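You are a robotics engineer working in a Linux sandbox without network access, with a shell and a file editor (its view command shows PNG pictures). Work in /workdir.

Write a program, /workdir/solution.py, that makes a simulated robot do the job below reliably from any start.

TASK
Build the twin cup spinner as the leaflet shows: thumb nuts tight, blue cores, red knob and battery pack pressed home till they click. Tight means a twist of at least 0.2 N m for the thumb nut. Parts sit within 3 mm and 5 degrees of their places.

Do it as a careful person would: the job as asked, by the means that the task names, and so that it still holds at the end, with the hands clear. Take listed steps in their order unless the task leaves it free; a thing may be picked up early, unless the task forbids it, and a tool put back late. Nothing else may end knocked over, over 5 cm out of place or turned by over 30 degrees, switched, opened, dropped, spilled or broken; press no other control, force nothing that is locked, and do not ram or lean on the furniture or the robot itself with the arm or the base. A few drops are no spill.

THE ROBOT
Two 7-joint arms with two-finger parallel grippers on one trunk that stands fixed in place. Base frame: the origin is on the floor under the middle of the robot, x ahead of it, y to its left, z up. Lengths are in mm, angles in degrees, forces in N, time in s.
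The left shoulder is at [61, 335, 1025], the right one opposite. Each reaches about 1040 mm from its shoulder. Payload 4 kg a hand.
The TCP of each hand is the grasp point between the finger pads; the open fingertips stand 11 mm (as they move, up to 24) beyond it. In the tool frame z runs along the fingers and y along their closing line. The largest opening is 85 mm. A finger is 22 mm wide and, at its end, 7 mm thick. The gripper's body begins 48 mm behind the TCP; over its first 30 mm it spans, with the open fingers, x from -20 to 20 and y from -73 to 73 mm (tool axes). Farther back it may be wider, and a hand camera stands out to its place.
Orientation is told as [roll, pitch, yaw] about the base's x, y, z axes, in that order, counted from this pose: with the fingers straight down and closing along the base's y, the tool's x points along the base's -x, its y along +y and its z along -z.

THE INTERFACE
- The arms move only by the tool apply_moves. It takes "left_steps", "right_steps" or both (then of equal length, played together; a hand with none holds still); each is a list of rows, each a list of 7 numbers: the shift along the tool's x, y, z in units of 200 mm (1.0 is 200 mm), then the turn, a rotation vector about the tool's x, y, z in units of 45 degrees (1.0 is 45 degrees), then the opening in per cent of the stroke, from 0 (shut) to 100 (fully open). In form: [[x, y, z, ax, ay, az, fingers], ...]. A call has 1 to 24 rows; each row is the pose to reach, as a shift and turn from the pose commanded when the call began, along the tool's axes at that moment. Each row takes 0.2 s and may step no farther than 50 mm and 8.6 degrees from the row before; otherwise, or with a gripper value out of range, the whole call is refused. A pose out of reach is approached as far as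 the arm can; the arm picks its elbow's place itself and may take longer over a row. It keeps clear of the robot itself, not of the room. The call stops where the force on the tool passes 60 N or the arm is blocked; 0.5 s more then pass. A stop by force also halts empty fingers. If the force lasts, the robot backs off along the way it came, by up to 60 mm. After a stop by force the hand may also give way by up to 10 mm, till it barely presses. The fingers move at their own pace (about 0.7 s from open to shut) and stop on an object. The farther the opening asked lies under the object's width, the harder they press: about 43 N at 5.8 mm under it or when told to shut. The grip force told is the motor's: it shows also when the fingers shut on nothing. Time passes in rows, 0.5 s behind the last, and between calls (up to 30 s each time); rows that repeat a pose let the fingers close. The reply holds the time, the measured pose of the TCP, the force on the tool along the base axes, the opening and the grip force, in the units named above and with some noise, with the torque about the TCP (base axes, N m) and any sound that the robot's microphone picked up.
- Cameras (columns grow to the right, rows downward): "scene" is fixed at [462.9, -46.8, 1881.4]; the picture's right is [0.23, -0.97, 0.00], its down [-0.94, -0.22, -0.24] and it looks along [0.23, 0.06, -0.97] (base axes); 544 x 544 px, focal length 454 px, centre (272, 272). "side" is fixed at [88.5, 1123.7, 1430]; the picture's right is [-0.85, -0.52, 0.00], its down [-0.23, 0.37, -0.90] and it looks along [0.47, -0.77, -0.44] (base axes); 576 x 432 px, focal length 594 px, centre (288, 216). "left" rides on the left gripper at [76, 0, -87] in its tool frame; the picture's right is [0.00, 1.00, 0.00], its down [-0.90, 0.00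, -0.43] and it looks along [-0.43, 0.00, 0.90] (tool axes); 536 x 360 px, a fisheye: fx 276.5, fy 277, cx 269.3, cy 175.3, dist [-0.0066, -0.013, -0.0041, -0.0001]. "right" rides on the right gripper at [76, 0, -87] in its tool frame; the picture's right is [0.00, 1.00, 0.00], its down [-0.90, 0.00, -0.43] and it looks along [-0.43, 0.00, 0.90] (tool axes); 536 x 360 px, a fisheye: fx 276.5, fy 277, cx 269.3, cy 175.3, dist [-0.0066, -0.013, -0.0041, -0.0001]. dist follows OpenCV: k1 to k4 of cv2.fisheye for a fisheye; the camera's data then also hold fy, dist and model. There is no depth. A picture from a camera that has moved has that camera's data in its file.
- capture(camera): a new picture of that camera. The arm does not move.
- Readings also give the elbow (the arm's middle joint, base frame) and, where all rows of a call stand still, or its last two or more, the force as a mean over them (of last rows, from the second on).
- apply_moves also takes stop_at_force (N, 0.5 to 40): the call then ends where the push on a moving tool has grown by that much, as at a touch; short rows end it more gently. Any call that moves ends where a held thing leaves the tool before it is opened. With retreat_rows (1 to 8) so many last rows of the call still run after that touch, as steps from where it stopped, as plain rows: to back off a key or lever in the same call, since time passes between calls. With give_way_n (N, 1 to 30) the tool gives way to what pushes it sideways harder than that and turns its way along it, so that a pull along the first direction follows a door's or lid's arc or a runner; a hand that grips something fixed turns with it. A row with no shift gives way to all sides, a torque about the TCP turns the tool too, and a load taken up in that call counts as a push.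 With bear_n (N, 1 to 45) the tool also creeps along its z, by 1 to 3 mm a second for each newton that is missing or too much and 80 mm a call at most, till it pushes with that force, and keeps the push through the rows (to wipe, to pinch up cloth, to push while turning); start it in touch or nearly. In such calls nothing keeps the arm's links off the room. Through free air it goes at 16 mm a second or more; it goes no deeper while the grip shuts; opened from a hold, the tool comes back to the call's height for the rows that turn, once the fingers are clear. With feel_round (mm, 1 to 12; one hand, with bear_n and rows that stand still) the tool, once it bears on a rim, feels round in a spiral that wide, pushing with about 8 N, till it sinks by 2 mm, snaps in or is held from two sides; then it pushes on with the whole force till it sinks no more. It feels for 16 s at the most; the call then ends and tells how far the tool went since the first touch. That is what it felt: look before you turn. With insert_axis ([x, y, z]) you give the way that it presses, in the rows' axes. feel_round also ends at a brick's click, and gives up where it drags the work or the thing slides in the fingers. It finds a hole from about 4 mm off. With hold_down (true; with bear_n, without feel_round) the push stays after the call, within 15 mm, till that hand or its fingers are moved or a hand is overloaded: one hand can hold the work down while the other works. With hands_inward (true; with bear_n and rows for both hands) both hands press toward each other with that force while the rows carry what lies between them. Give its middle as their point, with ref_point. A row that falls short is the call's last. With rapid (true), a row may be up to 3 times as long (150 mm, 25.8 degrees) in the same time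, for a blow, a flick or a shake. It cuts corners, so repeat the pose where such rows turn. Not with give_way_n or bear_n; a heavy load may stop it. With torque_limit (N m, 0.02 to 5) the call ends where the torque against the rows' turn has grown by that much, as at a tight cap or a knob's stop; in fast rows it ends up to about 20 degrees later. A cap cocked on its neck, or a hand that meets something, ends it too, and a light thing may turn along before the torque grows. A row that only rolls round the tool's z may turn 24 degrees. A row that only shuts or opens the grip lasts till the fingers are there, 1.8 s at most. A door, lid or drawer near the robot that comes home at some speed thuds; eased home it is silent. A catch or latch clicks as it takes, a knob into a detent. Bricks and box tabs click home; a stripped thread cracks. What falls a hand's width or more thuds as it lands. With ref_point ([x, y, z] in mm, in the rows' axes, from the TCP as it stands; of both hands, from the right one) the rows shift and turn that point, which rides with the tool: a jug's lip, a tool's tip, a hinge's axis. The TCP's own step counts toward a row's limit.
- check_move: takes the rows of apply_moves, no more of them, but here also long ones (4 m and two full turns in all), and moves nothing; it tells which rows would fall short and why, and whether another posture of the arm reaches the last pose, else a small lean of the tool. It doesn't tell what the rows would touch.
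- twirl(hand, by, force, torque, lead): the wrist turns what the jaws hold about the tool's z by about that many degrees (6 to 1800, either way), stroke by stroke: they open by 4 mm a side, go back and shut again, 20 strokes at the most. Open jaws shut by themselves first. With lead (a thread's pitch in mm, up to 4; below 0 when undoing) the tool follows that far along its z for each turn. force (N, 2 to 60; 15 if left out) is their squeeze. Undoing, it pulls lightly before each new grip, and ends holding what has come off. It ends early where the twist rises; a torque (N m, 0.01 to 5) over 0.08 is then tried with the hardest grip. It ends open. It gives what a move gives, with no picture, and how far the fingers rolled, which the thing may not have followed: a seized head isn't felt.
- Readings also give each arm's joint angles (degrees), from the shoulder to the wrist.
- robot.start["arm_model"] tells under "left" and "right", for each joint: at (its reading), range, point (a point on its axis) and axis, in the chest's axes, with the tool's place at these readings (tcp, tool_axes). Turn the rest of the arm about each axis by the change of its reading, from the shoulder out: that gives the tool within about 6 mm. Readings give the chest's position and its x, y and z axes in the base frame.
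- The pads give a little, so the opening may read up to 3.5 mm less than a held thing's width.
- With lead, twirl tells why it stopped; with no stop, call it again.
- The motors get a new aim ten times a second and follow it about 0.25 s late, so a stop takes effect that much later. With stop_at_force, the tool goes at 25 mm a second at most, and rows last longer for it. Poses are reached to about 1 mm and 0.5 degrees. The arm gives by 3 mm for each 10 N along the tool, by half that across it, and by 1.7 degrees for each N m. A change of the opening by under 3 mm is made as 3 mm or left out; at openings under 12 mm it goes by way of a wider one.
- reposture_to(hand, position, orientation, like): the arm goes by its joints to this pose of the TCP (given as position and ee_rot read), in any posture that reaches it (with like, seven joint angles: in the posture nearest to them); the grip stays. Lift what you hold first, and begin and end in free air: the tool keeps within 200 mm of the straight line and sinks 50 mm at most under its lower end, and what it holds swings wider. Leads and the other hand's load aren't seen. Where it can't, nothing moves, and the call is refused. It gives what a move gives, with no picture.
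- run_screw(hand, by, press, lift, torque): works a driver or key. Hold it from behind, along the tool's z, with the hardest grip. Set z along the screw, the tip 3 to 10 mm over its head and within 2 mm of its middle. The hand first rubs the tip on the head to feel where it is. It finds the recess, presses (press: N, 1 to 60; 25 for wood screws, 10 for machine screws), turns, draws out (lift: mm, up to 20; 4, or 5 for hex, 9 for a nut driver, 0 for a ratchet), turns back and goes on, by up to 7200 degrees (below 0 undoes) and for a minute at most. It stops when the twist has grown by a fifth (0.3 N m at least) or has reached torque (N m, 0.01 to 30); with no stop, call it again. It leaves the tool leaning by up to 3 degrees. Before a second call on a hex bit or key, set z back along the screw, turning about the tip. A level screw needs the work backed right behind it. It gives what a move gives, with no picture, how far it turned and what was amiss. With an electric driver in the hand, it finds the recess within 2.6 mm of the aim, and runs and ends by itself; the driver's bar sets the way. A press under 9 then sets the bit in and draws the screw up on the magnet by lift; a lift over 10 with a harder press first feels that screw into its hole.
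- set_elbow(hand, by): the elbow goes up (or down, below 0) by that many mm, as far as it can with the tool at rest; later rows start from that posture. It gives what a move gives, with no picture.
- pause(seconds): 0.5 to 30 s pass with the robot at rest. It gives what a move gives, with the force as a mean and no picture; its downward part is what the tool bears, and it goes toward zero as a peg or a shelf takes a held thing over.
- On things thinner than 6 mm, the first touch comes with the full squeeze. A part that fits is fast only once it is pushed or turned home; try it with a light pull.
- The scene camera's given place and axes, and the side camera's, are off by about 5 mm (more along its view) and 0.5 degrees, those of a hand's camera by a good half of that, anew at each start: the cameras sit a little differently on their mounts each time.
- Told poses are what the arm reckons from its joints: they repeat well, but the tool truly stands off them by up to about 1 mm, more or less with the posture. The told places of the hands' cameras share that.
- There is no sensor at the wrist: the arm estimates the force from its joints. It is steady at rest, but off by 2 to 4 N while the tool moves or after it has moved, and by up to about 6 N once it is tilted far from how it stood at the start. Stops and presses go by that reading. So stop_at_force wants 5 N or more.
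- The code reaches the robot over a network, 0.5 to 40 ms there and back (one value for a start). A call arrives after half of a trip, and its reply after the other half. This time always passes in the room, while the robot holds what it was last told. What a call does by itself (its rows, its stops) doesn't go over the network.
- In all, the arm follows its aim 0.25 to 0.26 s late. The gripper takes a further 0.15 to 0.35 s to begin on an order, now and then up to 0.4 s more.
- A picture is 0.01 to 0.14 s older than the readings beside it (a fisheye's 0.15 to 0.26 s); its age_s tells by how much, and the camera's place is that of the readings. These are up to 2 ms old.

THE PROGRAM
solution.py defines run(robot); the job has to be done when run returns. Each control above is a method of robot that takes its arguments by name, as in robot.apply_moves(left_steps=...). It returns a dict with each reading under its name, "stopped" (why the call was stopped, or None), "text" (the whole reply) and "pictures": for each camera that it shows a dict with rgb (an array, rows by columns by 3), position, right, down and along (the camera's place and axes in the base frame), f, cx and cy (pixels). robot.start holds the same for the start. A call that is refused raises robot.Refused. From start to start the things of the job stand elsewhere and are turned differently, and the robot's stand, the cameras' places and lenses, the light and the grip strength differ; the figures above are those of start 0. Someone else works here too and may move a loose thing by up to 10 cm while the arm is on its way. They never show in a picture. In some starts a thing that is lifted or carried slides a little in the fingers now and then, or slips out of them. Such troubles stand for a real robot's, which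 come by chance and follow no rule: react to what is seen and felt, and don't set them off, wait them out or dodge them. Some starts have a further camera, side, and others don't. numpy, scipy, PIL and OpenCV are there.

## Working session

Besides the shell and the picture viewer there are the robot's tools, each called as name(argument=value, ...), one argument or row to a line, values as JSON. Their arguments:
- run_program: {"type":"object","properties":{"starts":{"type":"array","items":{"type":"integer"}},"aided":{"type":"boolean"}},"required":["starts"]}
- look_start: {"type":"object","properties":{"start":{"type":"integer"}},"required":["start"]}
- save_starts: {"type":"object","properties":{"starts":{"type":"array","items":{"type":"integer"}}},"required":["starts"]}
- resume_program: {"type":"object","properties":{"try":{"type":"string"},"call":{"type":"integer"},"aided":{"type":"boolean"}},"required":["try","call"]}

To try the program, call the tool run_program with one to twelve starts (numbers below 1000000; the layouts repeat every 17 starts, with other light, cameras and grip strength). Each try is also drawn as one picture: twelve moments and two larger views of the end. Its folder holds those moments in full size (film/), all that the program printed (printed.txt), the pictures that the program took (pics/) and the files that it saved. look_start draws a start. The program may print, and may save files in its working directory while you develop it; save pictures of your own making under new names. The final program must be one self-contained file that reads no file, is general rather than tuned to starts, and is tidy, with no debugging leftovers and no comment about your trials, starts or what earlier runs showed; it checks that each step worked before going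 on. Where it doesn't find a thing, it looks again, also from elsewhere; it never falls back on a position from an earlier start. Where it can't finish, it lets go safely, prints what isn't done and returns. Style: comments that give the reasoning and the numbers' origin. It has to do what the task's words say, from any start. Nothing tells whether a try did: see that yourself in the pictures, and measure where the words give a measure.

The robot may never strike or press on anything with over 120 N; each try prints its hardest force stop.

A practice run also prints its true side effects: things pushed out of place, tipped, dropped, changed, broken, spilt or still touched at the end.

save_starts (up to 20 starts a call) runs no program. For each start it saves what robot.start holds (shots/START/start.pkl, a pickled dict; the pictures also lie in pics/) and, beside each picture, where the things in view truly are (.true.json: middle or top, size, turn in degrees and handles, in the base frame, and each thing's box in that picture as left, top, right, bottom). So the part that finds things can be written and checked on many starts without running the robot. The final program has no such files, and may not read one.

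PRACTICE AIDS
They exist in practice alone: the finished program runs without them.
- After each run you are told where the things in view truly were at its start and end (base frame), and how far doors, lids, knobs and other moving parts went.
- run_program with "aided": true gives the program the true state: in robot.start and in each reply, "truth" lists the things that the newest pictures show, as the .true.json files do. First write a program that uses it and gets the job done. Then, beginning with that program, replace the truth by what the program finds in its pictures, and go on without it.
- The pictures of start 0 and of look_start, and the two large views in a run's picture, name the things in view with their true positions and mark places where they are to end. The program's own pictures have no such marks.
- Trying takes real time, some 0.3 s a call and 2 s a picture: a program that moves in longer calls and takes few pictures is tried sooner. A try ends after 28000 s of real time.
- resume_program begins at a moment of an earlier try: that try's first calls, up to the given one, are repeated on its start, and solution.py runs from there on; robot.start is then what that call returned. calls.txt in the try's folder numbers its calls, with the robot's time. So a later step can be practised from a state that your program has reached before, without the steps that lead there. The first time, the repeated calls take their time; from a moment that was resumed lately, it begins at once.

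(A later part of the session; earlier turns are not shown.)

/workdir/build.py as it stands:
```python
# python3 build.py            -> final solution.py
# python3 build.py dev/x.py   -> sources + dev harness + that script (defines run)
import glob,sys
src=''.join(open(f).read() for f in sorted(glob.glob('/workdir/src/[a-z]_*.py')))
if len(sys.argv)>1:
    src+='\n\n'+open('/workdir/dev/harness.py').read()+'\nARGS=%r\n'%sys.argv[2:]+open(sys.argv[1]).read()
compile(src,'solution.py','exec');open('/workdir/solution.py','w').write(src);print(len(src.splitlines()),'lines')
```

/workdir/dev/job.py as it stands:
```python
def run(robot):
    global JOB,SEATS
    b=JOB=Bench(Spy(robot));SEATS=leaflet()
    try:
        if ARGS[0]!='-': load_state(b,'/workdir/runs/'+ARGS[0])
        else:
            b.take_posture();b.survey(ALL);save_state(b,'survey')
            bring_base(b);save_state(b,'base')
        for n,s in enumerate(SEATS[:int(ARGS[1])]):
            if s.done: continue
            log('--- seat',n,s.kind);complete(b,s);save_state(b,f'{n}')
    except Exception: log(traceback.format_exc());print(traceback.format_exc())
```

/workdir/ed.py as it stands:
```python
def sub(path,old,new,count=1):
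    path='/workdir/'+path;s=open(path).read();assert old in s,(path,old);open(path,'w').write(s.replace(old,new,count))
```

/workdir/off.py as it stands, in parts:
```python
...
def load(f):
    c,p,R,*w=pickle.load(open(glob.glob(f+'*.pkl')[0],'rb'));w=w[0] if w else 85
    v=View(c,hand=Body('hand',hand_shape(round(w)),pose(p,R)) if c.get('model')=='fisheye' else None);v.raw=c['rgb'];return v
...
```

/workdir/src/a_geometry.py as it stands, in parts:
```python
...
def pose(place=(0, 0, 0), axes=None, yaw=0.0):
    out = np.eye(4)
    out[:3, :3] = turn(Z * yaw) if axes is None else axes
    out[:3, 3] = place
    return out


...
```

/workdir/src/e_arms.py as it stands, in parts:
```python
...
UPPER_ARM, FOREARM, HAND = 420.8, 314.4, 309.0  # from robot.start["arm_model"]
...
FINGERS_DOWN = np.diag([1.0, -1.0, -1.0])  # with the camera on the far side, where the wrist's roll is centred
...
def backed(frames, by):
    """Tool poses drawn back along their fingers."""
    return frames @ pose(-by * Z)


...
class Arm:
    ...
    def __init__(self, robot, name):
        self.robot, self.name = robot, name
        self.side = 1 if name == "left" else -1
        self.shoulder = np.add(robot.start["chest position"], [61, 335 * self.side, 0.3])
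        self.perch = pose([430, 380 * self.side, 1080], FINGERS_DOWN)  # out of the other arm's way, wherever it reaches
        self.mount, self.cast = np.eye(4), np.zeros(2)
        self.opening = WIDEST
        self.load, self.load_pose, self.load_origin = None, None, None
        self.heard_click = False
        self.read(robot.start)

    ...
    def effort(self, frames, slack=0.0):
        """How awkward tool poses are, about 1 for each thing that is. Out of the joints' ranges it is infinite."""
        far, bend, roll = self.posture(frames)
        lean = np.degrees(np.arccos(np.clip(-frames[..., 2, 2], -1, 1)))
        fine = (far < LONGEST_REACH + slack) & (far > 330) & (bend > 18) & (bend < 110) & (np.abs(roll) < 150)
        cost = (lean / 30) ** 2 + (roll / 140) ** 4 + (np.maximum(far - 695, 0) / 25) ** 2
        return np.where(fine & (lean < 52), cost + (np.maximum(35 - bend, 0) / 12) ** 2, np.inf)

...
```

```bash
cd /workdir && cat > /tmp/e1.py <<'EOF'
from ed import sub
sub('src/e_arms.py','pose([430, 380 * self.side, 1080], FINGERS_DOWN)  # out of the other arm\'s way, wherever it reaches','pose([440, 400 * self.side, 1175], FINGERS_DOWN)  # where it waits')
sub('src/e_arms.py','''        cost = (lean / 30) ** 2''','''        # This far across, the hand still passes 50 mm clear of the other one on its perch.
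        fine &= backed(frames, HAND)[..., 1, 3] * self.side > -200
        cost = (lean / 30) ** 2''')
EOF
PYTHONPATH=. python3 /tmp/e1.py; python3 - <<'EOF'
import pickle
for k in range(17):
    a,b,M=pickle.load(open(f'/workdir/v/cal{k}.pkl','rb'));print(k,[f[:2,3].round().tolist() for n,f in b if n in('tray','table')],end='; ')
EOF
python3 build.py dev/job.py 022_start0/state_11.pkl 30
```

```text
0 [[500.0, 0.0], [718.0, 377.0], [693.0, -282.0]]; 1 [[496.0, 0.0], [714.0, 295.0], [702.0, -342.0]]; 2 [[498.0, 0.0], [704.0, 305.0], [698.0, -345.0]]; 3 [[496.0, 0.0], [711.0, 443.0], [709.0, -239.0]]; 4 [[498.0, 0.0], [717.0, 303.0], [704.0, -335.0]]; 5 [[496.0, 0.0], [703.0, -184.0], [710.0, 463.0]]; 6 [[498.0, 0.0], [691.0, 320.0], [707.0, -338.0]]; 7 [[498.0, 0.0], [704.0, -236.0], [723.0, 411.0]]; 8 [[496.0, 0.0], [703.0, 356.0], [704.0, -280.0]]; 9 [[496.0, 0.0], [704.0, -184.0], [715.0, 471.0]]; 10 [[500.0, 0.0], [728.0, 465.0], [704.0, -184.0]]; 11 [[496.0, 0.0], [737.0, 338.0], [703.0, -335.0]]; 12 [[496.0, 0.0], [697.0, 320.0], [713.0, -323.0]]; 13 [[498.0, 0.0], [724.0, 327.0], [705.0, -267.0]]; 14 [[498.0, 0.0], [718.0, 408.0], [710.0, -233.0]]; 15 [[500.0, 0.0], [713.0, 404.0], [703.0, -235.0]]; 16 [[498.0, 0.0], [703.0, 419.0], [688.0, -229.0]]; 2215 lines
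```

resume_program(
  try="022_start0",
  call=431,
)

```text
start 0: the program ran to its end; ended at 1284 s after 199 calls; force stops 0; side effects: none; picture: runs/028_start0/film.png
truly, at the start (base frame, mm): spinner base middle [718.0, 40.0, 790.0], turned -89.0 degrees; pink drip pan middle [645.0, 444.0, 757.0], turned -92.0 degrees; bearing block middle [752.0, -177.0, 778.0], turned -90.0 degrees; clamp bar middle [752.0, -277.0, 762.0], turned -90.0 degrees; white arbor middle [798.0, 374.0, 771.0], turned -111.0 degrees; yellow gear middle [617.0, -184.0, 796.0], turned 92.0 degrees; pink drip pan middle [641.0, 314.0, 757.0], turned -92.0 degrees; bearing block middle [752.0, -227.0, 778.0], turned -90.0 degrees; clamp bar middle [752.0, -324.0, 762.0], turned -90.0 degrees; white arbor middle [853.0, 372.0, 771.0], turned -111.0 degrees; yellow gear middle [617.0, -249.0, 796.0], turned 92.0 degrees; spinner motor middle [617.0, -361.0, 791.0], turned -90.0 degrees; gear guard middle [754.0, -382.0, 801.0], turned -90.0 degrees; blue cup core middle [725.0, 437.0, 792.0], turned 114.0 degrees; blue cup core middle [721.0, 317.0, 792.0], turned 112.0 degrees; thumb nut middle [581.0, 471.0, 755.0], turned -92.0 degrees
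truly, at the end (base frame, mm): spinner base middle [601.0, 30.0, 790.0], turned -91.0 degrees; pink drip pan middle [558.0, 134.0, 765.0], turned -91.0 degrees; bearing block middle [601.0, 64.0, 786.0], turned -91.0 degrees; clamp bar middle [601.0, 65.0, 820.0], turned -91.0 degrees; white arbor middle [556.0, 53.0, 808.0], turned -1.0 degrees; yellow gear middle [644.0, -46.0, 807.0], turned -180.0 degrees; pink drip pan middle [648.0, 132.0, 765.0], turned -91.0 degrees; bearing block middle [600.0, -16.0, 786.0], turned -91.0 degrees; clamp bar middle [600.0, -15.0, 820.0], turned -91.0 degrees; white arbor middle [646.0, 52.0, 808.0], turned -1.0 degrees; yellow gear middle [555.0, -45.0, 807.0], turned -1.0 degrees; spinner motor middle [600.0, -70.0, 799.0], turned -91.0 degrees; gear guard middle [781.0, -467.0, 793.0], turned -90.0 degrees; blue cup core middle [558.0, 155.0, 808.0], turned 1.0 degrees; blue cup core middle [648.0, 153.0, 808.0], turned -1.0 degrees; thumb nut middle [676.0, -17.0, 831.0], turned -155.0 degrees
Traceback (most recent call last):
  File "solution.py", line 2214, in run
    log('--- seat',n,s.kind);complete(b,s);save_state(b,f'{n}')
                             ~~~~~~~~^^^^^
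  File "solution.py", line 2114, in complete
    fit_part(bench, seat)
    ~~~~~~~~^^^^^^^^^^^^^
  File "solution.py", line 2057, in fit_part
    raise Trouble(f"the {seat.kind} stands {left:.1f} mm short of its place")
<run_path>.Trouble: the knob stands 2.5 mm short of its place
```

```bash
cd /workdir && sed -n '/--- seat 14/,$p' runs/028_start0/log.txt | grep -v -E "^  view|^work|^review|^plan" | grep -v -E '^  #[0-9]+ t[0-9]+ [0-9]+ [lr]  .* w [0-9.]+ $' | sed "s/'ref_point': [^}]*//;s/'insert_axis': [^}]*//" | cut -c1-190 | head -120
```

```text
--- seat 14 core
  #478 t1051 6 l {'stop_at_force': 10} 720.4 313.4 804.1 | -0.2 0.0 87.9 F -0.2 2.4 -1.3 w 70.3 
load core moved (tool axes) [-2.24  0.27  0.14] [-0.04  0.15 -0.16] 0.76/162 0.1s
sight core left 61.37 [ 0.    2.63 -0.9 ] [ 0.   -0.18  0.27] host [-1.03 -0.41 -0.13] [-0.   -0.08  0.22]
load core moved (tool axes) [ 0.29  0.03 -0.11] [-0.01  0.05 -0.11] 0.76/153 0.1s
sight core left 49.10 [ 0.   -0.39  0.41] [ 0.   -0.27  0.17] host [-0.83 -0.46 -0.12] [ 0.   -0.06  0.26]
  #488 t1067 23 l {'stop_at_force': 8} 648.3 151.2 821.6 | 0.3 -0.9 89.1 F 0.5 1.5 -1.2 w 55.9 stopped in row 20 (left hand): FORCE; 
load core moved (tool axes) [ 0.02 -0.15 -0.24] [ 0.02  0.07 -0.02] 0.79/143 0.2s
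measure core left -1.02 [0.   0.36 0.17] [ 0.   -0.07  0.14] 0.29/144
sight core left -1.02 [0.   0.36 0.17] [ 0.   -0.07  0.14] host [-0.81 -0.52 -0.15] [-0.   -0.07  0.3 ]
measure gear left 1.81 [0.   0.11 0.04] [ 0.   -0.07 -0.18] 0.69/151
  #493 t1075 6 r {'stop_at_force': 10} 644.0 -60.3 828.0 | 0.2 -5.0 88.6 F -1.1 -0.2 -0.4 w 34.6 
  #494 t1077 8 l {'bear_n': 22, 'hands_inward': True, } 649.0 149.6 822.3 | 0.3 -1.2 89.0 F -4.5 24.1 2.7 w 55.9 
  #494 t1077 8 r {'bear_n': 22, 'hands_inward': True, } 645.1 -56.3 828.3 | 0.6 -3.5 88.3 F -6.0 -20.4 5.1 w 35.0 
     >> ['heard: snap']
  #495 t1080 8 l {'bear_n': 3, 'hands_inward': True, } 647.8 149.9 821.8 | 0.1 -0.6 88.9 F 2.7 4.4 -0.1 w 55.9 
  #495 t1080 8 r {'bear_n': 3, 'hands_inward': True, } 644.0 -57.2 827.8 | 0.2 -4.9 88.6 F -1.1 -1.4 -1.8 w 34.6 
measure gear left 1.76 [-0.    0.03  0.04] [-0.    0.01  0.07] 0.67/146
load core moved (tool axes) [-0.45 -1.33  0.49] [ 0.14 -0.5  -0.07] 0.74/143 0.2s
measure core left -0.95 [ 0.    0.02 -0.38] [ 0.    0.14 -0.17] 0.79/144
sight core left -0.95 [ 0.    0.02 -0.38] [ 0.    0.14 -0.17] host [0.18 0.13 0.11] [-0.   -0.03  0.21]
measure core left -0.91 [ 0.    0.04 -0.5 ] [ 0.    0.08 -0.13] 0.88/188
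=== STATE 14 call 504 t 1088 real 239
--- seat 15 core
  #510 t1099 6 l {'stop_at_force': 10} 724.1 435.0 803.5 | 0.0 0.0 87.9 F 0.3 1.7 0.7 w 70.3 
load core moved (tool axes) [-0.29  0.06 -0.6 ] [-0.02  0.15 -0.22] 0.72/171 0.1s
sight core left 57.88 [0.   1.1  0.21] [ 0.   -0.23 -0.12] host [ 0.03 -0.13 -0.01] [-0.   -0.12  0.3 ]
load core moved (tool axes) [-0.08 -0.07  0.02] [ 0.    0.12 -0.09] 0.71/164 0.1s
sight core left 48.95 [0.   0.38 0.63] [ 0.   -0.26  0.38] host [ 0.21 -0.18 -0.01] [ 0.   -0.07  0.28]
  #520 t1116 24 l {'stop_at_force': 8} 557.4 154.3 820.2 | 0.2 -0.2 89.0 F -0.7 2.2 -0.9 w 55.9 stopped in row 21 (left hand): FORCE; 
load core moved (tool axes) [ 0.25 -0.01  0.03] [ 0.   -0.09  0.04] 0.75/154 0.2s
measure core left 0.24 [ 0.    0.   -0.85] [-0.    0.13 -0.03] 0.74/153
sight core left 0.24 [ 0.    0.   -0.85] [-0.    0.13 -0.03] host [ 0.2  -0.11  0.04] [-0.   -0.02  0.19]
measure gear left 1.74 [0.   0.08 0.03] [ 0.   -0.06  0.07] 0.71/149
  #525 t1124 6 r {'stop_at_force': 10} 553.5 -59.4 827.4 | 0.0 -5.1 89.1 F -1.4 -0.9 -0.1 w 34.6 
  #526 t1126 8 l {'bear_n': 22, 'hands_inward': True, } 558.2 152.7 821.0 | 0.3 -0.9 89.3 F 1.2 24.9 2.6 w 55.9 
  #526 t1126 8 r {'bear_n': 22, 'hands_inward': True, } 555.1 -54.9 828.1 | 0.3 -3.8 88.8 F -6.0 -18.8 6.4 w 35.0 
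     >> ['heard: snap']
  #527 t1128 8 l {'bear_n': 3, 'hands_inward': True, } 557.1 152.9 820.1 | 0.2 -0.3 89.1 F -0.3 5.4 0.2 w 55.9 
  #527 t1128 8 r {'bear_n': 3, 'hands_inward': True, } 554.2 -56.4 828.0 | 0.2 -4.8 88.9 F -1.3 -0.9 0.5 w 34.6 
measure gear left 1.69 [0.   0.1  0.02] [-0.   -0.03  0.01] 0.69/142
load core moved (tool axes) [-0.11  0.17  0.05] [-0.01  0.41  0.06] 0.75/150 0.2s
measure core left -0.54 [ 0.   -0.01 -0.67] [-0.    0.   -0.07] 0.73/146
sight core left -0.54 [ 0.   -0.01 -0.67] [-0.    0.   -0.07] host [ 0.66 -0.29 -0.01] [ 0.   -0.08  0.31]
measure core left -0.59 [-0.   -0.02 -0.53] [-0.    0.02 -0.08] 0.86/187
=== STATE 15 call 536 t 1137 real 350
--- seat 16 battery
  #542 t1154 6 l {'stop_at_force': 10} 556.0 -326.3 777.5 | 0.0 44.9 88.1 F 1.3 2.6 -0.4 w 54.3 
load battery moved (tool axes) [ 0.49  0.35 -0.08] [-0.05 -0.23  0.13] 0.86/102 0.1s
  #549 t1168 11 l {'stop_at_force': 6} 686.2 -192.2 782.8 | -0.3 -45.0 0.2 F -0.6 2.2 3.9 w 47.9 
  #559 t1185 6 r {'stop_at_force': 10} 701.3 -191.9 784.5 | -0.1 0.0 179.7 F -1.2 0.5 0.7 w 61.9 
load battery moved (tool axes) [ 0.05  0.09 -0.09] [ 0.03 -0.13 -0.1 ] 0.69/91 0.1s
sight battery left 26.04 [ 0.79 -2.1   0.  ] [0.01 0.15 0.31]
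load battery moved (tool axes) [-0.04  0.14  0.12] [ 0.07 -0.03 -0.07] 0.78/91 0.1s
sight battery left 19.19 [ 0.08  1.44 -0.  ] [ 0.05 -0.04  0.18]
  #569 t1200 10 r {'stop_at_force': 8} 531.9 -94.0 798.6 | 0.0 0.2 -91.3 F 0.3 -0.1 -1.6 w 47.9 stopped in row 10 (right hand): FORCE; 
load battery moved (tool axes) [ 0.21 -0.05 -0.16] [ 0.05 -0.09 -0.03] 0.71/60 0.1s
measure battery left 5.04 [ 0.07 -0.07  0.  ] [0.03 0.17 0.  ] 0.72/70
sight battery left 5.04 [ 0.07 -0.07  0.  ] [0.03 0.17 0.  ]
  #571 t1203 8 r {'bear_n': 22, } 532.0 -94.0 793.4 | -0.1 0.1 -91.4 F -6.3 -4.3 20.8 w 47.9 
     >> ['heard: snap']
  #572 t1205 8 r {'bear_n': 3, } 532.0 -94.0 793.4 | -0.1 0.1 -91.3 F -0.4 -0.6 2.5 w 47.9 
measure battery left -0.25 [0.18 0.03 0.  ] [-0.01  0.11  0.  ] 0.78/102
=== STATE 16 call 576 t 1209 real 498
--- seat 17 motor
  #581 t1216 6 r {'stop_at_force': 10} 618.6 -375.2 817.3 | 0.0 -5.2 -90.3 F -1.1 -0.8 1.1 w 55.9 
load motor moved (tool axes) [-2.44  0.43 -0.  ] [ 0.07 -1.76  0.4 ] 0.60/178 0.1s
sight motor left 32.87 [3.68 0.86 0.  ] [-0.1  -2.08 -0.64]
load motor moved (tool axes) [-1.12  0.11  0.28] [ 0.07 -0.42  0.53] 0.66/186 0.1s
sight motor left 25.35 [-0.47 -0.23  0.  ] [ 0.18 -0.11 -0.4 ]
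  #591 t1230 12 r {'stop_at_force': 8} 599.7 -83.2 837.2 | -0.3 -3.2 -90.5 F -1.2 -0.1 -1.3 w 42.2 stopped in row 7 (right hand): FORCE; 
load motor moved (tool axes) [0.17 0.1  0.02] [0.03 0.1  0.21] 0.63/187 0.1s
measure motor left 11.27 [-0.1   0.66  0.  ] [-0.09  0.13  0.89] 0.61/188
sight motor left 11.27 [-0.1   0.66  0.  ] [-0.09  0.13  0.89]
  #593 t1232 5 r {'stop_at_force': 12} 600.0 -84.1 861.9 | -0.3 -3.2 -90.5 F 0.9 -0.5 -1.9 w 42.2 
load motor moved (tool axes) [-0.07 -0.31  0.08] [ 0.18  0.04 -0.29] 0.63/187 0.1s
sight motor left 32.73 [-0.63  0.14  0.  ] [-0.33  0.17  0.78]
load motor moved (tool axes) [-0.14  0.35  0.07] [-0.14 -0.04  0.04] 0.63/188 0.1s
sight motor left 25.07 [-0.48 -0.47 -0.  ] [ 0.09  0.21 -0.11]
  #599 t1238 13 r {'stop_at_force': 8} 599.3 -82.8 837.1 | 0.0 -3.1 -91.9 F -1.5 -0.9 0.1 w 42.2 stopped in row 8 (right hand): FORCE; 
load motor moved (tool axes) [-0.12 -0.12 -0.06] [ 0.14 -0.01 -0.23] 0.59/188 0.1s
measure motor left 10.88 [-0.33  0.27  0.  ] [ 0.09 -0.06 -0.08] 0.59/187
sight motor left 10.88 [-0.33  0.27  0.  ] [ 0.09 -0.06 -0.08]
  #601 t1248 1 r {'bear_n': 9, 'feel_round': 3, } 600.0 -87.7 826.9 | -0.2 -2.1 -91.0 F -0.1 -0.7 -1.0 w 42.2 stopped in row 1 (right hand): it sank and bears again, or is held from two side
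     >> ['the right tool went since the first touch: [0.9, -4.7, -10.0]']
load motor moved (tool axes) [ 0.26 -0.05 -0.26] [0.01 0.14 0.04] 0.61/165 0.1s
sight motor left 0.52 [3.08 0.9  0.  ] [-0.09  1.13  0.77]
  #603 t1250 4 r {'stop_at_force': 8} 598.9 -85.4 826.4 | 0.1 -3.9 -91.8 F -0.8 -2.2 -2.5 w 42.2 stopped in row 4 (right hand): FORCE; 
load motor moved (tool axes) [1.03 0.53 0.17] [-0.16  0.8   0.2 ] 0.64/160 0.1s
measure motor left 1.69 [0.08 0.22 0.  ] [-0.12  0.2   0.02] 0.51/174
sight motor left 1.69 [0.08 0.22 0.  ] [-0.12  0.2   0.02]
measure motor left -0.05 [0.   0.24 0.  ] [-0.11 -0.17 -0.22] 0.76/200
=== STATE 17 call 608 t 1254 real 605
--- seat 18 knob
  #613 t1263 6 r {'stop_at_force': 10} 553.0 -194.6 777.1 | 0.1 -0.1 -110.4 F 0.2 0.0 0.0 w 38.4 
load knob moved (tool axes) [0.15 0.33 0.1 ] [-0.07  0.25  0.  ] 0.79/56 0.1s
sight knob left 26.48 [-0.45  0.83 -0.  ] [-0.15 -0.12 -0.  ] host [-0.2   0.34 -0.02] [-0.11 -0.17 -0.54]
load knob moved (tool axes) [0.11 0.23 0.29] [-0.04  0.11  0.  ] 0.80/58 0.1s
sight knob left 19.19 [ 0.27 -0.09  0.  ] [-0.23 -0.11 -0.  ] host [-0.26  0.3   0.01] [-0.11 -0.17 -1.08]
  #623 t1275 11 r {'stop_at_force': 8} 600.2 -84.7 862.7 | -0.1 -0.9 -101.3 F -1.4 -0.7 1.1 w 25.1 stopped in row 11 (right hand): FORCE; 
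load knob moved (tool axes) [ 0.02 -0.17 -0.24] [ 0.04  0.15 -0.  ] 0.79/56 0.1s
measure knob left 3.21 [-0.31  0.09  0.  ] [-0.03 -0.03 -0.  ] 0.79/56
sight knob left 3.21 [-0.31  0.09  0.  ] [-0.03 -0.03 -0.  ] host [-0.38  0.28  0.04] [-0.11 -0.17 -0.9 ]
  #625 t1278 8 r {'bear_n': 22, } 599.9 -85.0 861.4 | 0.0 -0.3 -101.3 F -7.0 -4.3 22.1 w 25.1 
     >> ['heard: snap']
  #626 t1280 8 r {'bear_n': 3, } 599.8 -85.1 861.4 | -0.1 -0.3 -101.3 F -1.3 -1.0 3.4 w 25.1 
measure knob left 2.47 [0.03 0.05 0.  ] [-0.05 -0.01  0.  ] 0.83/74
Traceback (most recent call last):
  File "solution.py", line 2214, in run
    log('--- seat',n,s.kind);complete(b,s);save_state(b,f'{n}')
                             ~~~~~~~~^^^^^
  File "solution.py", line 2114, in complete
    fit_part(bench, seat)
    ~~~~~~~~^^^^^^^^^^^^^
  File "solution.py", line 2057, in fit_part
    raise Trouble(f"the {seat.kind} stands {left:.1f} mm short of its place")
<run_path>.Trouble: the knob stands 2.5 mm short of its place
```

View /workdir/runs/028_start0/film.png

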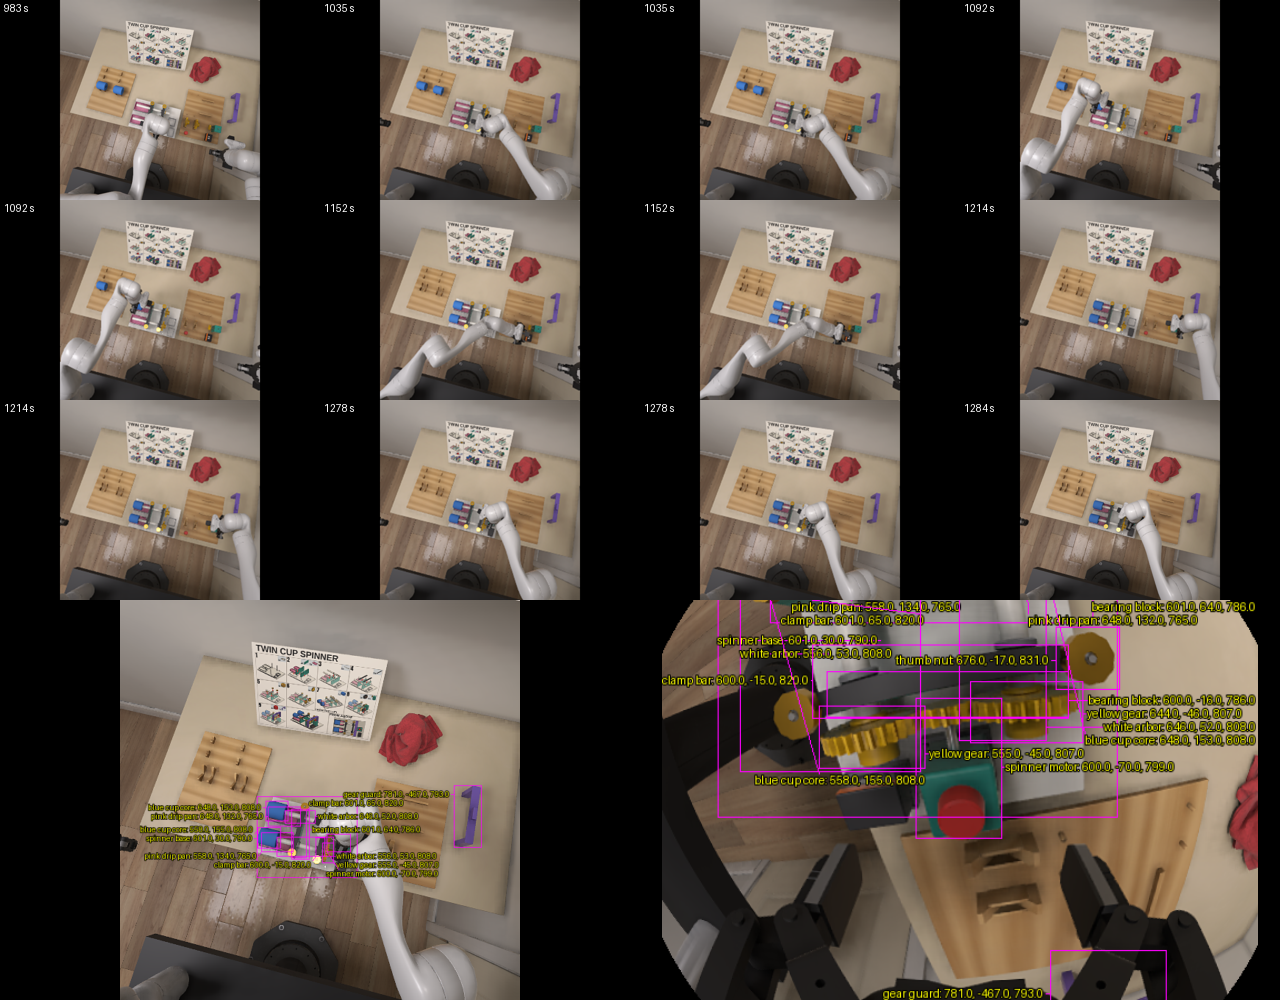

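```bash
cd /workdir && sed -n '/--- seat 17/,/--- seat 18/p' runs/028_start0/log.txt | grep -E "^  view|^work|^review|^plan|^load" | cut -c1-190; cat sv.py
```

```text
plan motor right cost 0.9 w 41.6 open 56/50 at [ 0.7   0.   48.03] | lean 5 roll 90 far 566 | lean 5 roll 89 far 617 0.1s
  view 40 right
review motor [ 618.61 -375.69  747.65] y-90.0 t0.0 moved [-1.38  0.99 -0.52] [0.   0.   0.13] 0.80/231 0.1s
  view 41 right
review motor [ 618.52 -375.86  747.63] y-90.1 t0.0 moved [ 0.17 -0.09 -0.02] [ 0.   -0.   -0.11] 0.77/221 0.1s
  view 42 right
work [601.79  30.84 756.12] y-91.2 t0.1 moved [-0.08 -0.32  0.23] [-0.02  0.09  0.02] 0.66/876 0.4s
load motor moved (tool axes) [-2.44  0.43 -0.  ] [ 0.07 -1.76  0.4 ] 0.60/178 0.1s
  view 43 right
work [601.85  30.48 755.99] y-91.1 t0.1 moved [ 0.35  0.07 -0.13] [-0.02  0.02  0.04] 0.66/867 0.4s
load motor moved (tool axes) [-1.12  0.11  0.28] [ 0.07 -0.42  0.53] 0.66/186 0.1s
  view 44 right
work [601.76  31.17 755.6 ] y-91.0 t0.1 moved [-0.69 -0.11 -0.39] [-0.01 -0.01  0.11] 0.63/855 0.5s
load motor moved (tool axes) [0.17 0.1  0.02] [0.03 0.1  0.21] 0.63/187 0.1s
  view 45 right
work [601.87  30.63 755.87] y-91.1 t0.1 moved [0.54 0.12 0.27] [ 0.04  0.   -0.11] 0.66/880 0.3s
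load motor moved (tool axes) [-0.07 -0.31  0.08] [ 0.18  0.04 -0.29] 0.63/187 0.1s
  view 46 right
work [602.35  30.73 755.4 ] y-91.2 t0.1 moved [-0.11  0.47 -0.47] [ 0.03  0.02 -0.02] 0.65/863 0.4s
load motor moved (tool axes) [-0.14  0.35  0.07] [-0.14 -0.04  0.04] 0.63/188 0.1s
  view 47 right
work [601.86  30.67 755.69] y-91.0 t0.1 moved [ 0.08 -0.49  0.29] [-0.06  0.01  0.15] 0.64/845 0.3s
load motor moved (tool axes) [-0.12 -0.12 -0.06] [ 0.14 -0.01 -0.23] 0.59/188 0.1s
  view 48 right
work [601.76  30.7  755.93] y-91.0 t0.1 moved [-0.03 -0.1   0.25] [-0.01 -0.06 -0.  ] 0.61/837 0.5s
load motor moved (tool axes) [ 0.26 -0.05 -0.26] [0.01 0.14 0.04] 0.61/165 0.1s
  view 49 right
work [601.81  30.83 755.54] y-90.9 t0.1 moved [-0.13  0.04 -0.4 ] [-0.01  0.01  0.06] 0.60/830 0.3s
load motor moved (tool axes) [1.03 0.53 0.17] [-0.16  0.8   0.2 ] 0.64/160 0.1s
  view 50 right
work [601.84  30.78 755.92] y-91.1 t0.1 moved [0.04 0.03 0.38] [ 0.04  0.04 -0.19] 0.68/1131 0.4s
# show saved views with the model drawn: sv.py rundir n1 n2 .. [-s scale] [-b x0,y0,x1,y1] [-n]
from off import *
import sys
a=sys.argv[1:];s=2;box=None;plain=False;cols=2
if '-s' in a: i=a.index('-s');s=float(a[i+1]);del a[i:i+2]
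if '-c' in a: i=a.index('-c');cols=int(a[i+1]);del a[i:i+2]
if '-b' in a: i=a.index('-b');box=list(map(int,a[i+1].split(',')));del a[i:i+2]
if '-n' in a: a.remove('-n');plain=True
def view(d,n):
    pic,p,R,w,m=pickle.load(open(glob.glob(f'/workdir/runs/{d}*/v{int(n):03d}.pkl')[0],'rb'))
    v=View(pic,m['mount'],Body('hand',hand_shape(round(w)),pose(p,R)),m['cast']);v.raw=pic['rgb']
    return v,[Body(k,SHAPES[k],f) for k,f in m['known'] if k in SHAPES]
if __name__=='__main__':
    ims=[]
    for n in a[1:]:
        v,B=view(a[0],n);ims.append(draw(v,[] if plain else B,None,s,box))
    tile(ims,min(cols,len(ims)))
```

```bash
cd /workdir && OMP_NUM_THREADS=1 python3 sv.py 028 41 42 45 49 -s 2.6 -b 130,20,410,340
```

```text
(no output)
```

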